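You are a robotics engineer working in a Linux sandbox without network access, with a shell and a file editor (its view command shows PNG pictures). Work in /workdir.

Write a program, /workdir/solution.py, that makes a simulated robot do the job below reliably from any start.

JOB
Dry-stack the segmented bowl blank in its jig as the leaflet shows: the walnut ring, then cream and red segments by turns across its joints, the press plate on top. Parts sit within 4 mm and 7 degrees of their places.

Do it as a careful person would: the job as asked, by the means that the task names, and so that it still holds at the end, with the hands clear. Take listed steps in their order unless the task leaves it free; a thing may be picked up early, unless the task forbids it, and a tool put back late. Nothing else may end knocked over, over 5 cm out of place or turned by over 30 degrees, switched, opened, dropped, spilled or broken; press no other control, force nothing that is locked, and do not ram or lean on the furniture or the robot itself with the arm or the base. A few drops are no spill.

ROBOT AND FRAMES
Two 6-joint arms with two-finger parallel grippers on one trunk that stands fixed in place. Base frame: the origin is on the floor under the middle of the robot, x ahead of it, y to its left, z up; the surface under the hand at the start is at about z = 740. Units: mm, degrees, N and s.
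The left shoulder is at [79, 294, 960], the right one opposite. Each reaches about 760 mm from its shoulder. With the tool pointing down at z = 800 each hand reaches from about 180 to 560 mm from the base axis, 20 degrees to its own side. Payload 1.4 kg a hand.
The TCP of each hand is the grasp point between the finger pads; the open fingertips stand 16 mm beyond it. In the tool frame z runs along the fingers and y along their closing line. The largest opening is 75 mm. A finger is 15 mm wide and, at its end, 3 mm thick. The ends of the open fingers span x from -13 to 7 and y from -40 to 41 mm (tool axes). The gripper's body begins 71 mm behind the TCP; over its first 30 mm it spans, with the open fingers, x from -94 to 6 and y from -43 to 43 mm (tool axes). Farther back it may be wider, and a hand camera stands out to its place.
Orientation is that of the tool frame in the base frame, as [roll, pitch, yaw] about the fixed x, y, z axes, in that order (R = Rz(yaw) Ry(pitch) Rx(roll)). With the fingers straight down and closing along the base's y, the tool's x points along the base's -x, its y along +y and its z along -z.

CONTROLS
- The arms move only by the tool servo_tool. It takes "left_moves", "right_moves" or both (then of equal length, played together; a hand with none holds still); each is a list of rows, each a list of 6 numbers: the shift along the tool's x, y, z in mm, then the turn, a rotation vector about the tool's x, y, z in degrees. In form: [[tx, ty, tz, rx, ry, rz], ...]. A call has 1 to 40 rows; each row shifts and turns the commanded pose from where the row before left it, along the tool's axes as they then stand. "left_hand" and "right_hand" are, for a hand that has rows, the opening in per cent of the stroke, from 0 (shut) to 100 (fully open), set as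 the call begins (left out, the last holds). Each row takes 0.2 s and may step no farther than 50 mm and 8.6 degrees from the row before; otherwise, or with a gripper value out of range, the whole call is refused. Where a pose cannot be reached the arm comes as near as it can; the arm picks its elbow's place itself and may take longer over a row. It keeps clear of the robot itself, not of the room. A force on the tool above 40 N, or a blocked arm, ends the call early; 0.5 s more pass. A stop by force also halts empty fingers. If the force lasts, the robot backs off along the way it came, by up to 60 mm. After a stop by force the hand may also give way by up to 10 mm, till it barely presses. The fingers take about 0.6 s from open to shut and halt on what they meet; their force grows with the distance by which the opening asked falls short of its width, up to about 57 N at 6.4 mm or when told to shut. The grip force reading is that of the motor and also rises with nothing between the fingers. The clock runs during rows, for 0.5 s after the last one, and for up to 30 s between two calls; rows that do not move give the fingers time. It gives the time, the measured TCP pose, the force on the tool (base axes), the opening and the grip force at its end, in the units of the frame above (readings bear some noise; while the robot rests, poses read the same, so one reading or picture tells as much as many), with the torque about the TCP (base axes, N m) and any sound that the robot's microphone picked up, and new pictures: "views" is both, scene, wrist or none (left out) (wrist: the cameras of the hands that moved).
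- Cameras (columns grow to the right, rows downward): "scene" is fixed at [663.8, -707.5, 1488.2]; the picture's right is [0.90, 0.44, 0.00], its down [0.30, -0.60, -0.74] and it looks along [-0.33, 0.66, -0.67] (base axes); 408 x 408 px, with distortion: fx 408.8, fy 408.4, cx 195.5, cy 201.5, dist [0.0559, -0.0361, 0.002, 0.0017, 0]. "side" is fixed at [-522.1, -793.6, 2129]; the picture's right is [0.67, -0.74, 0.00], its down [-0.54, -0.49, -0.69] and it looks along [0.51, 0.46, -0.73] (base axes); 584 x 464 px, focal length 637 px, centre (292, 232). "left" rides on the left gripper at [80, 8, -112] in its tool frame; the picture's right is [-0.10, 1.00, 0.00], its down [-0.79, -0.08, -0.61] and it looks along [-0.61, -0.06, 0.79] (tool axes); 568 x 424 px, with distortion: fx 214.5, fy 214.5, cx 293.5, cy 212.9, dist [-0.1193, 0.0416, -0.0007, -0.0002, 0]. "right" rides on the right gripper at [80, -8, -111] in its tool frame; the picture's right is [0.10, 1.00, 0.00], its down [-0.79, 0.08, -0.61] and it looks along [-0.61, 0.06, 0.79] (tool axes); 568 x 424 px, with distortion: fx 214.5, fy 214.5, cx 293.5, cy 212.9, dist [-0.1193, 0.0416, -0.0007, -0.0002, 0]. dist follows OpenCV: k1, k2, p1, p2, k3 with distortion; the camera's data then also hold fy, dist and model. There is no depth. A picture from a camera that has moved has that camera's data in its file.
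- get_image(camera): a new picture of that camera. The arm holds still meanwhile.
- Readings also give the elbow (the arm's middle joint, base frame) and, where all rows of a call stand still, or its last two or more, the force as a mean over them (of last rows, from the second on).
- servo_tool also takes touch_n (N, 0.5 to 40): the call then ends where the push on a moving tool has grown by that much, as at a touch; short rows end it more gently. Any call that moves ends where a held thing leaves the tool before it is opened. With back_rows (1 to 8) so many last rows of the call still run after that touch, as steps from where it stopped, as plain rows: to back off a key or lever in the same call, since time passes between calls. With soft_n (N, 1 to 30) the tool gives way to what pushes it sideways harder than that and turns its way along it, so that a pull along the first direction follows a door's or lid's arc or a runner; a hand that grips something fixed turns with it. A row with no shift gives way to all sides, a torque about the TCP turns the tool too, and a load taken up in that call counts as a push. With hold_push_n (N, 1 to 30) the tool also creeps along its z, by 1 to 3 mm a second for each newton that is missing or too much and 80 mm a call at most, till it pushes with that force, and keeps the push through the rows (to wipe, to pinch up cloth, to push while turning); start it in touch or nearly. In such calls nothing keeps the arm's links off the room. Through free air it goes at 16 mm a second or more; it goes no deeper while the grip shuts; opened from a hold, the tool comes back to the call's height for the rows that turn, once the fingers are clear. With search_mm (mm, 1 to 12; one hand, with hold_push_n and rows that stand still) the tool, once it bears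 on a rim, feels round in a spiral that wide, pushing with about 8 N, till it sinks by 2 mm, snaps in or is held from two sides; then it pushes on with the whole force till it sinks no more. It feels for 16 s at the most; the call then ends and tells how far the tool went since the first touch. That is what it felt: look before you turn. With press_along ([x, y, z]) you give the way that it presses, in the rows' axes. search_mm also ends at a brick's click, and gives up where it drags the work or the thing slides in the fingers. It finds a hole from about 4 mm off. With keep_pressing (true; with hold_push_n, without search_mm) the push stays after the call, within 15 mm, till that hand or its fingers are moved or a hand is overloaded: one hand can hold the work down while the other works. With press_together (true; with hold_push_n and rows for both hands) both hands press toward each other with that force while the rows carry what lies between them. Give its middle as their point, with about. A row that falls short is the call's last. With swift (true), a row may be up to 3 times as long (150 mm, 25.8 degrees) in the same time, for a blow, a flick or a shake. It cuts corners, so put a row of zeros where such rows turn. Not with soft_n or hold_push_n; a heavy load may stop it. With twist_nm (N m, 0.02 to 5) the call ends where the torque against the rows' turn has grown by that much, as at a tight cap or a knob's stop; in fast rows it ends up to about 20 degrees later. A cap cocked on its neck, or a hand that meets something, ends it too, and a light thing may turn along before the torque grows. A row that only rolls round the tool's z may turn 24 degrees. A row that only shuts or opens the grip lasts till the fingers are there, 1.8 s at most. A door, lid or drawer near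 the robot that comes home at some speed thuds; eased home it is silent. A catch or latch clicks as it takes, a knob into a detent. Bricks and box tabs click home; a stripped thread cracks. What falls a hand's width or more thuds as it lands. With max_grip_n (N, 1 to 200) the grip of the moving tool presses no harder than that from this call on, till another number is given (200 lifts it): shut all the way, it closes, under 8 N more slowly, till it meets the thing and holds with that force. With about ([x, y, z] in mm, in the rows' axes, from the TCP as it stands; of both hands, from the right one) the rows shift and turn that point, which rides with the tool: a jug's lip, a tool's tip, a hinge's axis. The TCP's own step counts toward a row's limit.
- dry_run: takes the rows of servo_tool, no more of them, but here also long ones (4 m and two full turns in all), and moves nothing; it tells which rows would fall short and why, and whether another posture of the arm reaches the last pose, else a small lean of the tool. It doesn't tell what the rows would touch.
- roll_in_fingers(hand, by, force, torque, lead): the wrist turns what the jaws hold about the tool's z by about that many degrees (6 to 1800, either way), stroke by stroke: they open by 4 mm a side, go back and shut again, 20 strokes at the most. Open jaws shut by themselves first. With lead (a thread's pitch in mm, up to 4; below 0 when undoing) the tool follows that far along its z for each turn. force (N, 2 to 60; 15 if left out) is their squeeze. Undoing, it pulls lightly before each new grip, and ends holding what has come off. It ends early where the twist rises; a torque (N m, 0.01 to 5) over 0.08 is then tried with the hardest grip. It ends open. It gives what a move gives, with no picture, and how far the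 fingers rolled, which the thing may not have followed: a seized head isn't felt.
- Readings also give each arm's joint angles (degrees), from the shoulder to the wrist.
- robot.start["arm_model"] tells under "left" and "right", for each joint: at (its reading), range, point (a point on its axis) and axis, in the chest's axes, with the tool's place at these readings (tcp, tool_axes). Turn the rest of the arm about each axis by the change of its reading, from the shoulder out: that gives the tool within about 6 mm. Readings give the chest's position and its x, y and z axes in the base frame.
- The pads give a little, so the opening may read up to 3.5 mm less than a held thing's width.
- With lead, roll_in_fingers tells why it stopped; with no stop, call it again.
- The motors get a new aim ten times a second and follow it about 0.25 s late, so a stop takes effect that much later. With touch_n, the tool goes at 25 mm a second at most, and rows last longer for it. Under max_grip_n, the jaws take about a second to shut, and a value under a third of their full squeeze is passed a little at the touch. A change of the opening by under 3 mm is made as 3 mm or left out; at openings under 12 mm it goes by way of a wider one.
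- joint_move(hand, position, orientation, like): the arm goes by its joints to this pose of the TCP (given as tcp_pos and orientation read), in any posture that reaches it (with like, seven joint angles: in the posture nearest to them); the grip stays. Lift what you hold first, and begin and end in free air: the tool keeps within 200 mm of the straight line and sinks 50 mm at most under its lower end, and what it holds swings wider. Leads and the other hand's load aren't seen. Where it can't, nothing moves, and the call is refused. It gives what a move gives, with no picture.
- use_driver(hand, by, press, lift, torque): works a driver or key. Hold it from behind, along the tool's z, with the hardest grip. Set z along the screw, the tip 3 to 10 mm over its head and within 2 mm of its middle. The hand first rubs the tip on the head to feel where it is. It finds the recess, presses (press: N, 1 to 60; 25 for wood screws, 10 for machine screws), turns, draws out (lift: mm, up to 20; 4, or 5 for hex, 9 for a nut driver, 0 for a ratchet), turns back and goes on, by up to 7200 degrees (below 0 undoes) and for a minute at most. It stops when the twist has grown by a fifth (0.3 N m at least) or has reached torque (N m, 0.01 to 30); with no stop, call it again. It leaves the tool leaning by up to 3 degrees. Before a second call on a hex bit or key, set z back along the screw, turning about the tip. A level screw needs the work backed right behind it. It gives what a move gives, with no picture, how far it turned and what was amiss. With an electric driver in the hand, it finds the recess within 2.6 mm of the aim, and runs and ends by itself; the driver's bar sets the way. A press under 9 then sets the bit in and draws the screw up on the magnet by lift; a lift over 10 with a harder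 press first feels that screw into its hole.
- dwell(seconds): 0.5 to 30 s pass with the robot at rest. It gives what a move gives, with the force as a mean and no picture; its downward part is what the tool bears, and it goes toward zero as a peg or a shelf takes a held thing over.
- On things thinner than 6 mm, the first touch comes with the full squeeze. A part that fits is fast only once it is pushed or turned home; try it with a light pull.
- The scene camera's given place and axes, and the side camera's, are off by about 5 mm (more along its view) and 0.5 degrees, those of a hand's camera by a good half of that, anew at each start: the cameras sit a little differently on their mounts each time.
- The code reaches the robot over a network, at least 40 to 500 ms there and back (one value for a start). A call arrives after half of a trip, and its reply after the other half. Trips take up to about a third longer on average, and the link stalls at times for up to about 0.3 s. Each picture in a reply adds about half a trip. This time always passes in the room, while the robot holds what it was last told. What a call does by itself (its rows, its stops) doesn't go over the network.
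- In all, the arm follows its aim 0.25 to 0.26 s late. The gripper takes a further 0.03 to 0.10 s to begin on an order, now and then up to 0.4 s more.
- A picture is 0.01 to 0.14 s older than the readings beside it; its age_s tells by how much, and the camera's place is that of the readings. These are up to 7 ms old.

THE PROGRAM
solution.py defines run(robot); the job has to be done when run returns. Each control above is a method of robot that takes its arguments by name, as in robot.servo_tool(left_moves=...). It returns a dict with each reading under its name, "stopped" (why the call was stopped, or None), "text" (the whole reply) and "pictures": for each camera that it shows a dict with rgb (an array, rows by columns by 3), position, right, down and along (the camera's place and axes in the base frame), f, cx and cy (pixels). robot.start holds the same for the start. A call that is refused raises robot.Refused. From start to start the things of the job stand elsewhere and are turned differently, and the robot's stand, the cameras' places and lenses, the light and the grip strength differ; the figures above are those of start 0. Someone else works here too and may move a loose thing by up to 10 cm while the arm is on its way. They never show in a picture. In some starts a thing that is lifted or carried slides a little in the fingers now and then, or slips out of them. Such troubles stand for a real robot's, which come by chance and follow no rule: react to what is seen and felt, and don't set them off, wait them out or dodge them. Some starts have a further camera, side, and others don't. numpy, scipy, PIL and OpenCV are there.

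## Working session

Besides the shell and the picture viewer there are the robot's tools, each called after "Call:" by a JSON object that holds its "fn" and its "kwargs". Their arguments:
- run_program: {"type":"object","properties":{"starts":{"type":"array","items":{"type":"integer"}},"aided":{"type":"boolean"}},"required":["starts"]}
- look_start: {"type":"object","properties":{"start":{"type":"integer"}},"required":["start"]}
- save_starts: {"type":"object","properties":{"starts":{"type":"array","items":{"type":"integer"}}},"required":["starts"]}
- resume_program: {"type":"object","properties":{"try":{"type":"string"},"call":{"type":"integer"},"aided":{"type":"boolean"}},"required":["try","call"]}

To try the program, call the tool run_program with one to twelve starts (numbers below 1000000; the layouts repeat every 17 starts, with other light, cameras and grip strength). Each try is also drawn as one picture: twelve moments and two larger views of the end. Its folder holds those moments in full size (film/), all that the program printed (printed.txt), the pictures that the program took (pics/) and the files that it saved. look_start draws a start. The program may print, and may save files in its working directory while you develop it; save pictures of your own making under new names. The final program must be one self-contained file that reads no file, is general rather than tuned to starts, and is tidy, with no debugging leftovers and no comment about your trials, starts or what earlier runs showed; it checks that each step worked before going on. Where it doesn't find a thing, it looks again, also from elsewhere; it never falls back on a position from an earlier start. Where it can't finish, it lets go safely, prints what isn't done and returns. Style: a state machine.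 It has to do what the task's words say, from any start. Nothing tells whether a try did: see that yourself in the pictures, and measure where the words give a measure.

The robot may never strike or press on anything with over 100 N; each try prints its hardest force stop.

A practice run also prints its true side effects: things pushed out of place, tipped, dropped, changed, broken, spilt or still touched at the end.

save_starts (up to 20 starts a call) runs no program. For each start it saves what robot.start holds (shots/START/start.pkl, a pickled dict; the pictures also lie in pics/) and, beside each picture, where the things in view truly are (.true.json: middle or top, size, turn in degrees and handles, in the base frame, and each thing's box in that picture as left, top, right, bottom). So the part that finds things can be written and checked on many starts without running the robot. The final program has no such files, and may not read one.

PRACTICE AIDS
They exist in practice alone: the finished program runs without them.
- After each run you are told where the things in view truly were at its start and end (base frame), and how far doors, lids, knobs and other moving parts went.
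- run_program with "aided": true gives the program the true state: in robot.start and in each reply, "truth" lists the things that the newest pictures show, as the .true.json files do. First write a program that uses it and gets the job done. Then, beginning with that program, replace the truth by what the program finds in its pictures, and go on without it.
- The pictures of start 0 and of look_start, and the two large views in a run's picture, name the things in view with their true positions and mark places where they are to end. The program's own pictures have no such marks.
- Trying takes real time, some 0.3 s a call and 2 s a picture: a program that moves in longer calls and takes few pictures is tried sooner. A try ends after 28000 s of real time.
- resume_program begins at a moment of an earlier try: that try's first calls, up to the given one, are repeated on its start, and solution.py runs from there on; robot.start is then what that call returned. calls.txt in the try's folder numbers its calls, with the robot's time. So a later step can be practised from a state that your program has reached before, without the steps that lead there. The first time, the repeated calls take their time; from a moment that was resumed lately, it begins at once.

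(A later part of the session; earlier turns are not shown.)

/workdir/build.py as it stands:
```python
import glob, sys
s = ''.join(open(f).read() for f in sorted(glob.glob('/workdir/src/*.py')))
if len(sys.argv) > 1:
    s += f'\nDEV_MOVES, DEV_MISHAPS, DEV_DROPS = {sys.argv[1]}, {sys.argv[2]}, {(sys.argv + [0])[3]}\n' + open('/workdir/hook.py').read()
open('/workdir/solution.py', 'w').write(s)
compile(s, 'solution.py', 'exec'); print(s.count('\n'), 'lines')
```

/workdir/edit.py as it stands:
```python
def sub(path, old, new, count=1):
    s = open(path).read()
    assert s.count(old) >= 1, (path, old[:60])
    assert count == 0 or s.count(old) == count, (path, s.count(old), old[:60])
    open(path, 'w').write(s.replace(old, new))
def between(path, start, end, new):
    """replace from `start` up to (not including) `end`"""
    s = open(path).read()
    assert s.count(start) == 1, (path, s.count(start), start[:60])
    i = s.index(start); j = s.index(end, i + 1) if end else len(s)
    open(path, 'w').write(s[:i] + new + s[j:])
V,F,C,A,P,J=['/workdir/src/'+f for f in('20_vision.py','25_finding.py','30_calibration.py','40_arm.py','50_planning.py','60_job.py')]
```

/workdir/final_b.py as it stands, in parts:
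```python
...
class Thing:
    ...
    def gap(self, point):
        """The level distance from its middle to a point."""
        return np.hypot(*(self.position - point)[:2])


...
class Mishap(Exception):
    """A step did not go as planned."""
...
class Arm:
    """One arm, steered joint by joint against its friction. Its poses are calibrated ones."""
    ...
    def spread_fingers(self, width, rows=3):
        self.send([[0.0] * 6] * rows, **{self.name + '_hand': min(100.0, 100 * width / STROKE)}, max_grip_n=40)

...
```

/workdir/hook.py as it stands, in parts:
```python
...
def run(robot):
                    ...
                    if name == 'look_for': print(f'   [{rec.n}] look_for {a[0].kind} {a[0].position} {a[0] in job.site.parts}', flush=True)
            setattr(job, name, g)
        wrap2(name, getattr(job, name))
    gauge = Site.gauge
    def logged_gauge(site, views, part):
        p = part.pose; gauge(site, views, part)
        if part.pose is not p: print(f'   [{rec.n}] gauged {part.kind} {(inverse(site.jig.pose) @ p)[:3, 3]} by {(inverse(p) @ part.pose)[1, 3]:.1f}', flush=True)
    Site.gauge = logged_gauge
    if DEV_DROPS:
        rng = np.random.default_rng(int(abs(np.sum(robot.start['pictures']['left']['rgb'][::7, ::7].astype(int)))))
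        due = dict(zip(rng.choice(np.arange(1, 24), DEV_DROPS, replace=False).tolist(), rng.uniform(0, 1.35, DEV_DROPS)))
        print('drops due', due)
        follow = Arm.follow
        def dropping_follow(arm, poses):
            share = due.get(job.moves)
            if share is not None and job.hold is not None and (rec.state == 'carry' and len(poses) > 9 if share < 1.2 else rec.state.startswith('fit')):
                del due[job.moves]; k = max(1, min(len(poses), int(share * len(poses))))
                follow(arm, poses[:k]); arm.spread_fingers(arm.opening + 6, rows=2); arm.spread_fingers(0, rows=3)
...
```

View /workdir/v/show.png

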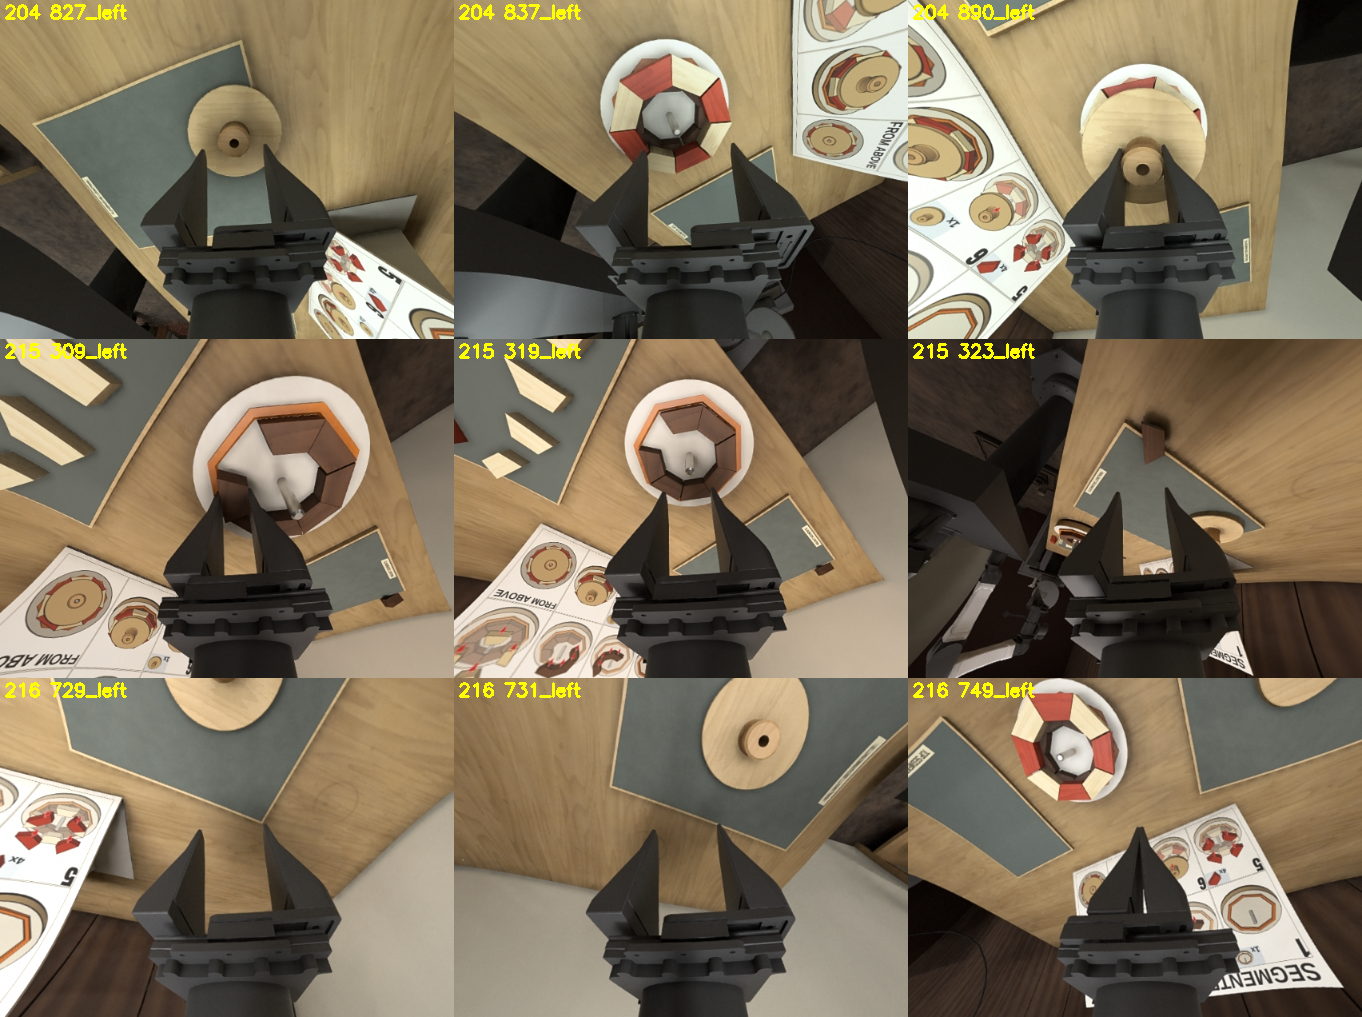

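```bash
cd /workdir && python - <<'EOF'
from edit import *
sub('/workdir/hook.py', """    if DEV_DROPS:
        rng""", """    if DEV_DROPS < 0:
        rng = np.random.default_rng(int(abs(np.sum(robot.start['pictures']['left']['rgb'][::7, ::7].astype(int)))))
        gaps = [rng.uniform(130, 260), rng.uniform(0, 125)][DEV_DROPS:]
        print('plate drops due', gaps)
        follow = Arm.follow
        def dropping_follow(arm, poses):
            if gaps and job.hold is not None and job.move.part.kind == 'plate' and rec.state == 'carry' and job.move.in_jig:
                near = [k for k, p in enumerate(poses) if job.site.jig.gap((p @ job.hold)[:3, 3]) < gaps[0] + 4]
                if near and (p0 := poses[near[0]] @ job.hold)[2, 3] > 820:
                    gaps.pop(0)
                    follow(arm, poses[:near[0] + 1]); arm.spread_fingers(arm.opening + 6, rows=2); arm.spread_fingers(0, rows=3)
                    print(f'   [{rec.n}] DROPPED plate at {(arm.pose @ job.hold)[:3, 3]} jig {job.site.jig.position} gap {job.site.jig.gap((arm.pose @ job.hold)[:3, 3]):.0f}', flush=True)
                    raise Mishap('test drop')
            follow(arm, poses)
        Arm.follow = dropping_follow
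    if DEV_DROPS > 0:
        rng""")
EOF
python build.py 55 8 -2; ls runs/030_start204/pics | awk -F_ '$1>=827 && $1<=880' | grep png | tr '\n' ' '; sed -n '770,790p' runs/030_start204/calls.txt | tr '\n' ';'
```

```text
2254 lines
827_left.png 837_left.png 839_left.png 841_left.png 845_left.png 848_left.png 850_left.png 852_left.png 854_left.png 858_right.png 861_right.png 863_right.png 865_right.png 867_right.png 872_left.png 770 1439.5 s get_image;771 1441.4 s servo_tool;772 1443.4 s servo_tool;773 1445.7 s servo_tool;774 1447.7 s servo_tool;775 1450.6 s servo_tool;776 1451.4 s joint_move;777 1453.1 s servo_tool;778 1454.7 s servo_tool;779 1459.7 s servo_tool;780 1459.8 s get_image;781 1464.9 s servo_tool;782 1464.9 s get_image;783 1470.0 s servo_tool;784 1470.1 s get_image;785 1476.1 s servo_tool;786 1480.9 s servo_tool;787 1481.0 s get_image;788 1484.7 s servo_tool;789 1487.2 s servo_tool;790 1487.3 s get_image;
```

Call:
{"fn": "run_program", "kwargs": {"starts": [3,5,6,8,9,12,15,114], "aided": true}}

```text
start 3: the program ran to its end; ended at 2561 s after 1231 calls; force stops 0; side effects: none; picture: runs/032_start3/film.png
truly, at the start (base frame, mm): ring jig middle [342.0, 136.0, 779.0], turned 27.0 degrees; walnut segment middle [203.0, 318.0, 758.0], turned -55.0 degrees; walnut segment middle [236.0, 452.0, 758.0], turned 67.0 degrees; walnut segment middle [223.0, 552.0, 758.0], turned 37.0 degrees; walnut segment middle [291.0, 341.0, 758.0], turned -97.0 degrees; walnut segment middle [295.0, 431.0, 758.0], turned -90.0 degrees; walnut segment middle [315.0, 553.0, 758.0], turned 37.0 degrees; walnut segment middle [355.0, 338.0, 758.0], turned -89.0 degrees; walnut segment middle [415.0, 362.0, 758.0], turned 12.0 degrees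; maple segment middle [243.0, -24.0, 758.0], turned 149.0 degrees; padauk segment middle [230.0, -168.0, 758.0], turned 55.0 degrees; maple segment middle [309.0, -56.0, 758.0], turned -84.0 degrees; padauk segment middle [361.0, -266.0, 749.0], turned 19.0 degrees; maple segment middle [373.0, -56.0, 758.0], turned -96.0 degrees; padauk segment middle [378.0, -199.0, 758.0], turned -135.0 degrees; maple segment middle [463.0, -100.0, 758.0], turned -17.0 degrees
truly, at the end (base frame, mm): ring jig middle [342.0, 136.0, 779.0], turned 27.0 degrees; walnut segment middle [384.0, 156.0, 775.0], turned 116.0 degrees; walnut segment middle [386.0, 121.0, 775.0], turned 72.0 degrees; walnut segment middle [320.0, 176.0, 775.0], turned -153.0 degrees; walnut segment middle [298.0, 149.0, 775.0], turned -108.0 degrees; walnut segment middle [363.0, 95.0, 775.0], turned 27.0 degrees; walnut segment middle [356.0, 180.0, 775.0], turned 163.0 degrees; walnut segment middle [327.0, 92.0, 775.0], turned -18.0 degrees; maple segment middle [338.0, 189.0, 793.0], turned 5.0 degrees; padauk segment middle [383.0, 102.0, 793.0], turned 48.0 degrees; maple segment middle [394.0, 141.0, 793.0], turned 95.0 degrees; padauk segment middle [376.0, 177.0, 793.0], turned -40.0 degrees; maple segment middle [288.0, 131.0, 793.0], turned -85.0 degrees; padauk segment middle [300.0, 169.0, 793.0], turned -130.0 degrees; maple segment middle [347.0, 83.0, 793.0], turned 4.0 degrees; padauk segment middle [308.0, 96.0, 793.0], turned -41.0 degrees

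start 5: the program ran to its end; ended at 1774 s after 868 calls; force stops 0; side effects: none; picture: runs/032_start5/film.png
truly, at the start (base frame, mm): ring jig middle [430.0, 122.0, 779.0], turned -90.0 degrees; walnut segment middle [302.0, 282.0, 758.0], turned 125.0 degrees; walnut segment middle [321.0, 399.0, 758.0], turned -99.0 degrees; walnut segment middle [328.0, 531.0, 758.0], turned 138.0 degrees; walnut segment middle [373.0, 273.0, 758.0], turned -126.0 degrees; walnut segment middle [376.0, 411.0, 758.0], turned 48.0 degrees; walnut segment middle [400.0, 491.0, 758.0], turned -47.0 degrees; walnut segment middle [440.0, 301.0, 758.0], turned -90.0 degrees; walnut segment middle [515.0, 292.0, 758.0], turned 174.0 degrees; maple segment middle [343.0, -93.0, 758.0], turned -84.0 degrees; padauk segment middle [318.0, -156.0, 758.0], turned 4.0 degrees; maple segment middle [407.0, -92.0, 758.0], turned -83.0 degrees; padauk segment middle [417.0, -233.0, 758.0], turned 59.0 degrees; maple segment middle [471.0, -92.0, 758.0], turned -95.0 degrees; padauk segment middle [476.0, -215.0, 758.0], turned -90.0 degrees; maple segment middle [567.0, -50.0, 758.0], turned -153.0 degrees
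truly, at the end (base frame, mm): ring jig middle [430.0, 122.0, 779.0], turned -90.0 degrees; walnut segment middle [461.0, 155.0, 775.0], turned 135.0 degrees; walnut segment middle [429.0, 167.0, 775.0], turned 179.0 degrees; walnut segment middle [476.0, 122.0, 775.0], turned 90.0 degrees; walnut segment middle [396.0, 154.0, 775.0], turned -135.0 degrees; walnut segment middle [397.0, 90.0, 775.0], turned -45.0 degrees; walnut segment middle [429.0, 75.0, 775.0], turned 0.0 degrees; walnut segment middle [384.0, 122.0, 775.0], turned -90.0 degrees; walnut segment middle [464.0, 90.0, 775.0], turned 45.0 degrees; maple segment middle [451.0, 72.0, 793.0], turned 22.0 degrees; padauk segment middle [381.0, 143.0, 793.0], turned -113.0 degrees; maple segment middle [379.0, 102.0, 793.0], turned -69.0 degrees; padauk segment middle [450.0, 173.0, 795.0], turned 158.0 degrees; maple segment middle [409.0, 173.0, 794.0], turned -159.0 degrees; padauk segment middle [410.0, 73.0, 793.0], turned -23.0 degrees; maple segment middle [480.0, 141.0, 793.0], turned 112.0 degrees

start 6: the program ran to its end; ended at 2981 s after 1201 calls; force stops 0; side effects: none; picture: runs/032_start6/film.png
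truly, at the start (base frame, mm): ring jig middle [347.0, 110.0, 779.0], turned -156.0 degrees; walnut segment middle [216.0, 355.0, 758.0], turned -94.0 degrees; walnut segment middle [223.0, 445.0, 758.0], turned -100.0 degrees; walnut segment middle [230.0, 535.0, 758.0], turned -93.0 degrees; walnut segment middle [276.0, 350.0, 758.0], turned -99.0 degrees; walnut segment middle [283.0, 440.0, 758.0], turned -92.0 degrees; walnut segment middle [290.0, 530.0, 758.0], turned -98.0 degrees; walnut segment middle [351.0, 369.0, 758.0], turned 151.0 degrees; walnut segment middle [405.0, 340.0, 758.0], turned -97.0 degrees; maple segment middle [234.0, -129.0, 758.0], turned -9.0 degrees; padauk segment middle [217.0, -246.0, 758.0], turned 157.0 degrees; maple segment middle [309.0, -106.0, 758.0], turned -84.0 degrees; padauk segment middle [309.0, -210.0, 758.0], turned -90.0 degrees; maple segment middle [373.0, -106.0, 758.0], turned -96.0 degrees; padauk segment middle [397.0, -212.0, 758.0], turned 24.0 degrees; maple segment middle [437.0, -106.0, 758.0], turned -95.0 degrees
truly, at the end (base frame, mm): ring jig middle [347.0, 110.0, 779.0], turned -156.0 degrees; walnut segment middle [332.0, 67.0, 775.0], turned -20.0 degrees; walnut segment middle [367.0, 68.0, 775.0], turned 24.0 degrees; walnut segment middle [327.0, 152.0, 775.0], turned -156.0 degrees; walnut segment middle [305.0, 91.0, 775.0], turned -67.0 degrees; walnut segment middle [389.0, 129.0, 775.0], turned 115.0 degrees; walnut segment middle [304.0, 126.0, 775.0], turned -112.0 degrees; walnut segment middle [362.0, 153.0, 775.0], turned 160.0 degrees; walnut segment middle [391.0, 94.0, 775.0], turned 70.0 degrees; maple segment middle [294.0, 108.0, 793.0], turned -88.0 degrees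; padauk segment middle [408.0, 195.0, 749.0], turned 169.0 degrees; maple segment middle [349.0, 57.0, 793.0], turned 1.0 degrees; padauk segment middle [312.0, 71.0, 793.0], turned -43.0 degrees; maple segment middle [356.0, 211.0, 749.0], turned 172.0 degrees; padauk segment middle [387.0, 73.0, 793.0], turned 46.0 degrees; maple segment middle [401.0, 110.0, 793.0], turned 91.0 degrees

start 8: the program ran to its end; ended at 1952 s after 882 calls; force stops 0; side effects: none; picture: runs/032_start8/film.png
truly, at the start (base frame, mm): ring jig middle [430.0, 122.0, 779.0], turned -90.0 degrees; walnut segment middle [311.0, 292.0, 758.0], turned 25.0 degrees; walnut segment middle [327.0, 406.0, 758.0], turned -97.0 degrees; walnut segment middle [314.0, 481.0, 758.0], turned 131.0 degrees; walnut segment middle [381.0, 301.0, 758.0], turned 16.0 degrees; walnut segment middle [400.0, 391.0, 758.0], turned -7.0 degrees; walnut segment middle [392.0, 542.0, 758.0], turned -19.0 degrees; walnut segment middle [460.0, 305.0, 758.0], turned 22.0 degrees; walnut segment middle [513.0, 310.0, 758.0], turned -94.0 degrees; maple segment middle [302.0, -91.0, 758.0], turned -150.0 degrees; padauk segment middle [342.0, -252.0, 758.0], turned -114.0 degrees; maple segment middle [368.0, -69.0, 758.0], turned 95.0 degrees; padauk segment middle [372.0, -179.0, 758.0], turned -9.0 degrees; maple segment middle [468.0, -103.0, 758.0], turned -95.0 degrees; padauk segment middle [469.0, -207.0, 758.0], turned -88.0 degrees; maple segment middle [531.0, -69.0, 758.0], turned 134.0 degrees
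truly, at the end (base frame, mm): ring jig middle [430.0, 122.0, 779.0], turned -90.0 degrees; walnut segment middle [383.0, 122.0, 775.0], turned -90.0 degrees; walnut segment middle [464.0, 154.0, 775.0], turned 134.0 degrees; walnut segment middle [430.0, 164.0, 775.0], turned 178.0 degrees; walnut segment middle [397.0, 90.0, 775.0], turned -45.0 degrees; walnut segment middle [397.0, 154.0, 775.0], turned -135.0 degrees; walnut segment middle [429.0, 75.0, 775.0], turned 0.0 degrees; walnut segment middle [476.0, 121.0, 775.0], turned 90.0 degrees; walnut segment middle [462.0, 89.0, 775.0], turned 45.0 degrees; maple segment middle [451.0, 73.0, 793.0], turned 22.0 degrees; padauk segment middle [410.0, 72.0, 793.0], turned -22.0 degrees; maple segment middle [483.0, 143.0, 793.0], turned 114.0 degrees; padauk segment middle [446.0, 167.0, 795.0], turned 154.0 degrees; maple segment middle [403.0, 202.0, 781.0], turned 157.0 degrees; padauk segment middle [380.0, 142.0, 793.0], turned -111.0 degrees; maple segment middle [380.0, 101.0, 793.0], turned -67.0 degrees

start 9: the program ran to its end; ended at 2001 s after 1023 calls; force stops 0; side effects: none; picture: runs/032_start9/film.png
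truly, at the start (base frame, mm): ring jig middle [316.0, 142.0, 779.0], turned 67.0 degrees; walnut segment middle [193.0, 368.0, 758.0], turned -151.0 degrees; walnut segment middle [230.0, 448.0, 758.0], turned -95.0 degrees; walnut segment middle [214.0, 509.0, 758.0], turned -171.0 degrees; walnut segment middle [290.0, 358.0, 758.0], turned -94.0 degrees; walnut segment middle [290.0, 448.0, 758.0], turned -87.0 degrees; walnut segment middle [294.0, 559.0, 758.0], turned 79.0 degrees; walnut segment middle [335.0, 399.0, 758.0], turned 108.0 degrees; walnut segment middle [396.0, 401.0, 758.0], turned -33.0 degrees; maple segment middle [198.0, -111.0, 758.0], turned -99.0 degrees; padauk segment middle [184.0, -198.0, 756.0], turned 34.0 degrees; maple segment middle [301.0, -53.0, 758.0], turned -82.0 degrees; padauk segment middle [318.0, -194.0, 758.0], turned -97.0 degrees; maple segment middle [365.0, -51.0, 758.0], turned -94.0 degrees; padauk segment middle [369.0, -155.0, 758.0], turned -87.0 degrees; maple segment middle [431.0, -31.0, 758.0], turned -127.0 degrees
truly, at the end (base frame, mm): ring jig middle [316.0, 142.0, 779.0], turned 67.0 degrees; walnut segment middle [357.0, 159.0, 775.0], turned 116.0 degrees; walnut segment middle [358.0, 125.0, 775.0], turned 70.0 degrees; walnut segment middle [273.0, 160.0, 775.0], turned -113.0 degrees; walnut segment middle [273.0, 125.0, 775.0], turned -68.0 degrees; walnut segment middle [332.0, 185.0, 775.0], turned 158.0 degrees; walnut segment middle [298.0, 100.0, 775.0], turned -23.0 degrees; walnut segment middle [297.0, 184.0, 775.0], turned -157.0 degrees; walnut segment middle [333.0, 99.0, 775.0], turned 23.0 degrees; maple segment middle [369.0, 141.0, 793.0], turned 91.0 degrees; padauk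 segment middle [354.0, 179.0, 793.0], turned 136.0 degrees; maple segment middle [316.0, 89.0, 793.0], turned -1.0 degrees; padauk segment middle [278.0, 181.0, 793.0], turned -135.0 degrees; maple segment middle [262.0, 143.0, 793.0], turned -90.0 degrees; padauk segment middle [354.0, 103.0, 793.0], turned 45.0 degrees; maple segment middle [317.0, 197.0, 793.0], turned -180.0 degrees

start 12: the program ran to its end; ended at 1914 s after 947 calls; force stops 0; side effects: none; picture: runs/032_start12/film.png
truly, at the start (base frame, mm): ring jig middle [315.0, 97.0, 779.0], turned 41.0 degrees; walnut segment middle [220.0, 329.0, 758.0], turned -95.0 degrees; walnut segment middle [234.0, 397.0, 758.0], turned -153.0 degrees; walnut segment middle [223.0, 478.0, 758.0], turned 40.0 degrees; walnut segment middle [280.0, 323.0, 758.0], turned -100.0 degrees; walnut segment middle [289.0, 412.0, 758.0], turned -93.0 degrees; walnut segment middle [298.0, 502.0, 758.0], turned -99.0 degrees; walnut segment middle [344.0, 316.0, 758.0], turned -92.0 degrees; walnut segment middle [414.0, 347.0, 758.0], turned -87.0 degrees; maple segment middle [232.0, -193.0, 758.0], turned 3.0 degrees; padauk segment middle [236.0, -273.0, 758.0], turned 163.0 degrees; maple segment middle [307.0, -110.0, 758.0], turned -82.0 degrees; padauk segment middle [311.0, -214.0, 758.0], turned -88.0 degrees; maple segment middle [371.0, -107.0, 758.0], turned -94.0 degrees; padauk segment middle [375.0, -211.0, 758.0], turned -87.0 degrees; maple segment middle [456.0, -91.0, 758.0], turned -114.0 degrees
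truly, at the end (base frame, mm): ring jig middle [315.0, 97.0, 779.0], turned 41.0 degrees; walnut segment middle [345.0, 63.0, 775.0], turned 40.0 degrees; walnut segment middle [350.0, 127.0, 775.0], turned 131.0 degrees; walnut segment middle [284.0, 132.0, 775.0], turned -139.0 degrees; walnut segment middle [280.0, 67.0, 775.0], turned -49.0 degrees; walnut segment middle [362.0, 94.0, 775.0], turned 85.0 degrees; walnut segment middle [318.0, 140.0, 775.0], turned 175.0 degrees; walnut segment middle [269.0, 101.0, 775.0], turned -94.0 degrees; walnut segment middle [312.0, 51.0, 775.0], turned -4.0 degrees; maple segment middle [332.0, 46.0, 793.0], turned 18.0 degrees; padauk segment middle [335.0, 198.0, 749.0], turned 153.0 degrees; maple segment middle [263.0, 80.0, 793.0], turned -71.0 degrees; padauk segment middle [363.0, 72.0, 793.0], turned 62.0 degrees; maple segment middle [282.0, 200.0, 749.0], turned -162.0 degrees; padauk segment middle [266.0, 120.0, 793.0], turned -119.0 degrees; maple segment middle [461.0, 95.0, 749.0], turned 137.0 degrees

start 15: the program ran to its end; ended at 1673 s after 856 calls; force stops 0; side effects: none; picture: runs/032_start15/film.png
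truly, at the start (base frame, mm): ring jig middle [332.0, 98.0, 779.0], turned 81.0 degrees; walnut segment middle [189.0, 325.0, 758.0], turned 29.0 degrees; walnut segment middle [224.0, 436.0, 758.0], turned -99.0 degrees; walnut segment middle [230.0, 526.0, 758.0], turned -92.0 degrees; walnut segment middle [291.0, 376.0, 758.0], turned 111.0 degrees; walnut segment middle [305.0, 445.0, 758.0], turned 77.0 degrees; walnut segment middle [285.0, 549.0, 758.0], turned -135.0 degrees; walnut segment middle [349.0, 373.0, 758.0], turned -95.0 degrees; walnut segment middle [405.0, 375.0, 758.0], turned -30.0 degrees; maple segment middle [198.0, -107.0, 758.0], turned 125.0 degrees; padauk segment middle [183.0, -205.0, 758.0], turned 52.0 degrees; maple segment middle [277.0, -87.0, 758.0], turned -84.0 degrees; padauk segment middle [277.0, -169.0, 758.0], turned 120.0 degrees; maple segment middle [341.0, -88.0, 758.0], turned -96.0 degrees; padauk segment middle [338.0, -224.0, 758.0], turned -115.0 degrees; maple segment middle [429.0, -134.0, 758.0], turned -137.0 degrees
truly, at the end (base frame, mm): ring jig middle [332.0, 98.0, 779.0], turned 81.0 degrees; walnut segment middle [358.0, 61.0, 775.0], turned 37.0 degrees; walnut segment middle [378.0, 90.0, 775.0], turned 82.0 degrees; walnut segment middle [369.0, 124.0, 775.0], turned 127.0 degrees; walnut segment middle [286.0, 104.0, 775.0], turned -99.0 degrees; walnut segment middle [324.0, 53.0, 775.0], turned -9.0 degrees; walnut segment middle [338.0, 139.0, 775.0], turned 171.0 degrees; walnut segment middle [294.0, 71.0, 775.0], turned -54.0 degrees; walnut segment middle [304.0, 134.0, 775.0], turned -144.0 degrees; maple segment middle [384.0, 108.0, 793.0], turned 103.0 degrees; padauk segment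 middle [349.0, 129.0, 793.0], turned 178.0 degrees; maple segment middle [345.0, 45.0, 793.0], turned 14.0 degrees; padauk segment middle [305.0, 51.0, 793.0], turned -31.0 degrees; maple segment middle [284.0, 193.0, 749.0], turned 4.0 degrees; padauk segment middle [285.0, 124.0, 793.0], turned -119.0 degrees; maple segment middle [280.0, 84.0, 793.0], turned -75.0 degrees

start 114: the program ran to its end; ended at 1620 s after 830 calls; force stops 0; side effects: none; picture: runs/032_start114/film.png
truly, at the start (base frame, mm): ring jig middle [315.0, 97.0, 779.0], turned 41.0 degrees; walnut segment middle [220.0, 329.0, 758.0], turned -95.0 degrees; walnut segment middle [234.0, 397.0, 758.0], turned -153.0 degrees; walnut segment middle [223.0, 478.0, 758.0], turned 40.0 degrees; walnut segment middle [280.0, 323.0, 758.0], turned -100.0 degrees; walnut segment middle [289.0, 412.0, 758.0], turned -93.0 degrees; walnut segment middle [298.0, 502.0, 758.0], turned -99.0 degrees; walnut segment middle [344.0, 316.0, 758.0], turned -92.0 degrees; walnut segment middle [414.0, 347.0, 758.0], turned -87.0 degrees; maple segment middle [232.0, -193.0, 758.0], turned 3.0 degrees; padauk segment middle [236.0, -273.0, 758.0], turned 163.0 degrees; maple segment middle [307.0, -110.0, 758.0], turned -82.0 degrees; padauk segment middle [311.0, -214.0, 758.0], turned -88.0 degrees; maple segment middle [371.0, -107.0, 758.0], turned -94.0 degrees; padauk segment middle [375.0, -211.0, 758.0], turned -87.0 degrees; maple segment middle [456.0, -91.0, 758.0], turned -114.0 degrees
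truly, at the end (base frame, mm): ring jig middle [315.0, 97.0, 779.0], turned 41.0 degrees; walnut segment middle [361.0, 95.0, 775.0], turned 86.0 degrees; walnut segment middle [317.0, 143.0, 775.0], turned 177.0 degrees; walnut segment middle [311.0, 51.0, 775.0], turned -3.0 degrees; walnut segment middle [269.0, 100.0, 775.0], turned -95.0 degrees; walnut segment middle [349.0, 128.0, 775.0], turned 132.0 degrees; walnut segment middle [346.0, 63.0, 775.0], turned 40.0 degrees; walnut segment middle [284.0, 131.0, 775.0], turned -140.0 degrees; walnut segment middle [280.0, 67.0, 775.0], turned -50.0 degrees; maple segment middle [333.0, 46.0, 793.0], turned 18.0 degrees; padauk segment middle [329.0, 132.0, 793.0], turned 150.0 degrees; maple segment middle [263.0, 76.0, 793.0], turned -70.0 degrees; padauk segment middle [364.0, 72.0, 793.0], turned 63.0 degrees; maple segment middle [288.0, 139.0, 793.0], turned -167.0 degrees; padauk segment middle [215.0, 134.0, 749.0], turned -91.0 degrees; maple segment middle [368.0, 112.0, 793.0], turned 108.0 degrees
```

```bash
cd /workdir && ls && ls src && wc -l src/*.py && ls -d */ | tail -50 && ls -d *032* runs/*032* tries/*032* 2>/dev/null
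```

```text
a1.py
aim0.py
aim1.py
aim2.py
aim3.py
aim4.py
aim5.py
an1.py
an2.py
an3.py
ask0.py
ask1.py
ask2.py
board.py
body0.py
body1.py
body2.py
body3.py
body4.py
body5.py
body6.py
build.py
chk1.py
chk10.py
chk2.py
chk3.py
chk4.py
chk5.py
chk6.py
chk7.py
chk8.py
chk9.py
cov0.py
cov1.py
cov2.py
cov3.py
cream0.py
cream1.py
crp0.py
crp1.py
dev.py
dims.py
drw0.py
edit.py
endchk.py
ends.py
far0.py
far1.py
final_a.py
final_b.py
find0.py
find1.py
find2.py
find3.py
grp0.py
hid0.py
hook.py
jig0.py
jig1.py
kin0.py
low0.py
low1.py
mea0.py
mem.log
mem0.py
memlog.py
memlog.sh
nbr0.py
nbr1.py
nud0.py
nud1.py
pics
plan0.py
plan1.py
plan2.py
plan3.py
plan4.py
plan5.py
plan6.py
plan7.py
plot.py
plt0.py
pr.sh
pr2.sh
probe_base.py
probe_ctl.py
probe_low.py
probe_low2.py
push0.py
rel0.py
rep0.py
runs
sheet.py
shots
show1.py
show2.py
show3.py
show4.py
show5.py
show6.py
slip0.py
solution.py
src
src_016
src_018
src_021
src_024
src_026
src_027
src_028
src_030
start0
struct.pkl
struct_fit.py
struct_fit2.py
surv0.py
tch0.py
tint0.py
tint1.py
tint2.py
trn0.py
truth.py
upr0.py
upr1.py
upr2.py
v
ver0.py
vis0.py
00_geometry.py
10_shapes.py
20_vision.py
25_finding.py
30_calibration.py
40_arm.py
50_planning.py
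60_job.py
   136 src/00_geometry.py
   144 src/10_shapes.py
   255 src/20_vision.py
   364 src/25_finding.py
    96 src/30_calibration.py
   254 src/40_arm.py
   456 src/50_planning.py
   431 src/60_job.py
  2136 total
pics/
runs/
shots/
src/
src_016/
src_018/
src_021/
src_024/
src_026/
src_027/
src_028/
src_030/
start0/
v/
runs/032_start114
runs/032_start12
runs/032_start15
runs/032_start3
runs/032_start5
runs/032_start6
runs/032_start8
runs/032_start9
```

```bash
cd /workdir && cat pr2.sh build.py && cat hook.py src/hook.py 2>/dev/null | head -200
```

```text
#!/bin/bash
# one-line digest of runs: only the unusual lines
for r in "$@"; do
echo "== $r: $(grep -c '] plan' runs/$r/printed.txt) plans, $(grep -c '] verify' runs/$r/printed.txt) verifies, $(grep -c -- '-> spot' runs/$r/printed.txt) spots"
grep -v '^ *$' runs/$r/printed.txt | grep -B1 -v '] recover\|] set_aside\|] plan\|] inspect\|] verify\|] calibrate\|] fit_plate\|] finish\|] survey\|look_for.*True' | grep -v '^--' | sed 's/  */ /g; s/ [0-9]*s [0-9]*c//; s/\[ /[/g' | cut -c1-120 | head -${N:-24}
done
import glob, sys
s = ''.join(open(f).read() for f in sorted(glob.glob('/workdir/src/*.py')))
if len(sys.argv) > 1:
    s += f'\nDEV_MOVES, DEV_MISHAPS, DEV_DROPS = {sys.argv[1]}, {sys.argv[2]}, {(sys.argv + [0])[3]}\n' + open('/workdir/hook.py').read()
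open('/workdir/solution.py', 'w').write(s)
compile(s, 'solution.py', 'exec'); print(s.count('\n'), 'lines')


# ======================= development only
import pickle, time as _time
np.set_printoptions(precision=1, suppress=True, linewidth=200)
LOG = []
KIND = {'walnut segment': 'walnut', 'maple segment': 'cream', 'padauk segment': 'red', 'ring jig': 'jig'}
class Recorder:
    def __init__(s, robot):
        s.robot, s.start, s.Refused, s.n, s.truth, s.t, s.state = robot, robot.start, robot.Refused, 0, None, 0, ''
    def __getattr__(s, name):
        def call(**kw):
            s.n += 1
            r = getattr(s.robot, name)(**kw)
            s.t = r.get('time_s', s.t)
            if name == 'get_image':
                s.truth = r.get('truth'); s.rgb = r['pictures'][kw['camera']]['rgb']
            else:
                LOG.append(dict(type='call', n=s.n, name=name, state=s.state, kw=kw, r={k: v for k, v in r.items() if k not in ('pictures', 'truth')}))
            return r
        return call
def _truth_of(rec, kind, pos):
    c = [t for t in rec.truth or [] if KIND.get(t['name']) == kind]
    return min(c, key=lambda t: np.linalg.norm(t['centre'] - pos)) if c else None
def _belief(job):
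    return dict(jig=job.site.jig and job.site.jig.pose.copy(), parts=[(p.kind, p.pose.copy()) for p in job.site.parts], hold=job.hold,
                part=job.site.parts.index(job.move.part) if job.move and job.move.part in job.site.parts else None,
                goal=job.move and job.move.goal(), first=job.first_hold)
def _worst(job):
    S = job.site; out = []
    for p in S.parts:
        if S.on_jig(p):
            m = min((step_between(pl, inverse(S.jig.pose) @ p.pose) for pl in STEPS[p.kind]), key=lambda m: np.linalg.norm(m[:3]))
            out.append([np.hypot(*m[:2]), abs(m[2]), np.hypot(*m[3:5]), abs(m[5]) * (p.kind != 'plate')])
    return np.max(out, 0) if out else None
def run(robot):
    rec = Recorder(robot); job = Job(rec)
    look = Arm.look
    def logged_look(arm):
        v = look(arm)
        LOG.append(dict(type='view', n=rec.n, state=rec.state, arm=arm.name, q=arm.q, opening=arm.opening, truth=rec.truth, tool=v.tool, mount=arm.calibration.mount,
                        table=arm.table, jpg=cv2.imencode('.png', rec.rgb)[1], before=_belief(job)))
        return v
    Arm.look = logged_look
    def wrap(name):
        f = getattr(job, name)
        def state():
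            rec.state = name; m0 = job.move
            try: return f()
            except FAILED_RECKONINGS:
                import traceback; print('RECKONING', traceback.format_exc()); raise
            finally:
                LOG.append(dict(type='state', name=name, n=rec.n, t=rec.t, after=_belief(job)))
                m = job.move; s = ''
                if name == 'plan' and m and m is not m0:
                    s = f"{m.part.kind} {m.part.position} tilt {m.part.tilt:.0f} {m.arm.name} cost {m.cost:.1f} lean {angle_between(m.grip[:3,2],-Z):.0f} -> {'jig' if m.in_jig else 'spot'} {m.end[:3,3]}"
                if name == 'survey': s = f"{[(k, sum(p.kind == k for p in job.site.parts)) for k in STEPS]} merit {min([p.merit for p in job.site.parts] or [0]):.2f}"
                if name == 'verify': s = f"{job.step} worst {_worst(job)}"
                if name == 'inspect' and m.in_jig: s = f"miss {step_between(np.eye(4), inverse(job.site.jig.pose @ m.end) @ m.part.pose)[[0,1,2,5]]}"
                if name in ('draw_jig', 'push_jig'): s = f'{m.origin[:2,3]} -> {m.end[:2,3]} at {job.site.jig.position}'
                if s or name not in ('approach', 'grip', 'carry', 'release', 'fit_segment', 'plan', 'inspect'): print(f'[{rec.n} {rec.t:.0f}s {_time.process_time():.0f}c] {name} {s}', flush=True)
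        state.__name__ = name
        setattr(job, name, state)
    for name in ('calibrate survey plan approach grip carry fit_segment fit_plate set_aside release inspect recover draw_jig push_jig verify finish').split():
        if hasattr(job, name): wrap(name)
    for name in ('take_aim', 'track_jig', 'look_at_jig', 'touch_down', 'look_for'):
        def wrap2(name, f):
            def g(*a):
                try: return f(*a)
                finally:
                    LOG.append(dict(type=name, n=rec.n, after=_belief(job)))
                    if name == 'look_for': print(f'   [{rec.n}] look_for {a[0].kind} {a[0].position} {a[0] in job.site.parts}', flush=True)
            setattr(job, name, g)
        wrap2(name, getattr(job, name))
    gauge = Site.gauge
    def logged_gauge(site, views, part):
        p = part.pose; gauge(site, views, part)
        if part.pose is not p: print(f'   [{rec.n}] gauged {part.kind} {(inverse(site.jig.pose) @ p)[:3, 3]} by {(inverse(p) @ part.pose)[1, 3]:.1f}', flush=True)
    Site.gauge = logged_gauge
    if DEV_DROPS < 0:
        rng = np.random.default_rng(int(abs(np.sum(robot.start['pictures']['left']['rgb'][::7, ::7].astype(int)))))
        gaps = [rng.uniform(130, 260), rng.uniform(0, 125)][DEV_DROPS:]
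        print('plate drops due', gaps)
        follow = Arm.follow
        def dropping_follow(arm, poses):
            if gaps and job.hold is not None and job.move.part.kind == 'plate' and rec.state == 'carry' and job.move.in_jig:
                near = [k for k, p in enumerate(poses) if job.site.jig.gap((p @ job.hold)[:3, 3]) < gaps[0] + 4]
                if near and (p0 := poses[near[0]] @ job.hold)[2, 3] > 820:
                    gaps.pop(0)
                    follow(arm, poses[:near[0] + 1]); arm.spread_fingers(arm.opening + 6, rows=2); arm.spread_fingers(0, rows=3)
                    print(f'   [{rec.n}] DROPPED plate at {(arm.pose @ job.hold)[:3, 3]} jig {job.site.jig.position} gap {job.site.jig.gap((arm.pose @ job.hold)[:3, 3]):.0f}', flush=True)
                    raise Mishap('test drop')
            follow(arm, poses)
        Arm.follow = dropping_follow
    if DEV_DROPS > 0:
        rng = np.random.default_rng(int(abs(np.sum(robot.start['pictures']['left']['rgb'][::7, ::7].astype(int)))))
        due = dict(zip(rng.choice(np.arange(1, 24), DEV_DROPS, replace=False).tolist(), rng.uniform(0, 1.35, DEV_DROPS)))
        print('drops due', due)
        follow = Arm.follow
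        def dropping_follow(arm, poses):
            share = due.get(job.moves)
            if share is not None and job.hold is not None and (rec.state == 'carry' and len(poses) > 9 if share < 1.2 else rec.state.startswith('fit')):
                del due[job.moves]; k = max(1, min(len(poses), int(share * len(poses))))
                follow(arm, poses[:k]); arm.spread_fingers(arm.opening + 6, rows=2); arm.spread_fingers(0, rows=3)
                print(f'   [{rec.n}] DROPPED {job.move.part.kind} at {(arm.pose @ job.hold)[:3, 3]} jig {job.site.jig.position}', flush=True)
                raise Mishap('test drop')
            follow(arm, poses)
        Arm.follow = dropping_follow
    job.MOST_MOVES = DEV_MOVES or job.MOST_MOVES; job.MOST_MISHAPS = DEV_MISHAPS or job.MOST_MISHAPS
    try: job.run()
    except Exception:
        import traceback; print(traceback.format_exc())
    finally:
        pickle.dump(dict(log=LOG, cal={a.name: (a.calibration.values, a.calibration.given_mount) for a in job.arms},
                         start={k: v for k, v in robot.start.items()}), open('log.pkl', 'wb'))
        print(' ' * 3000)
```

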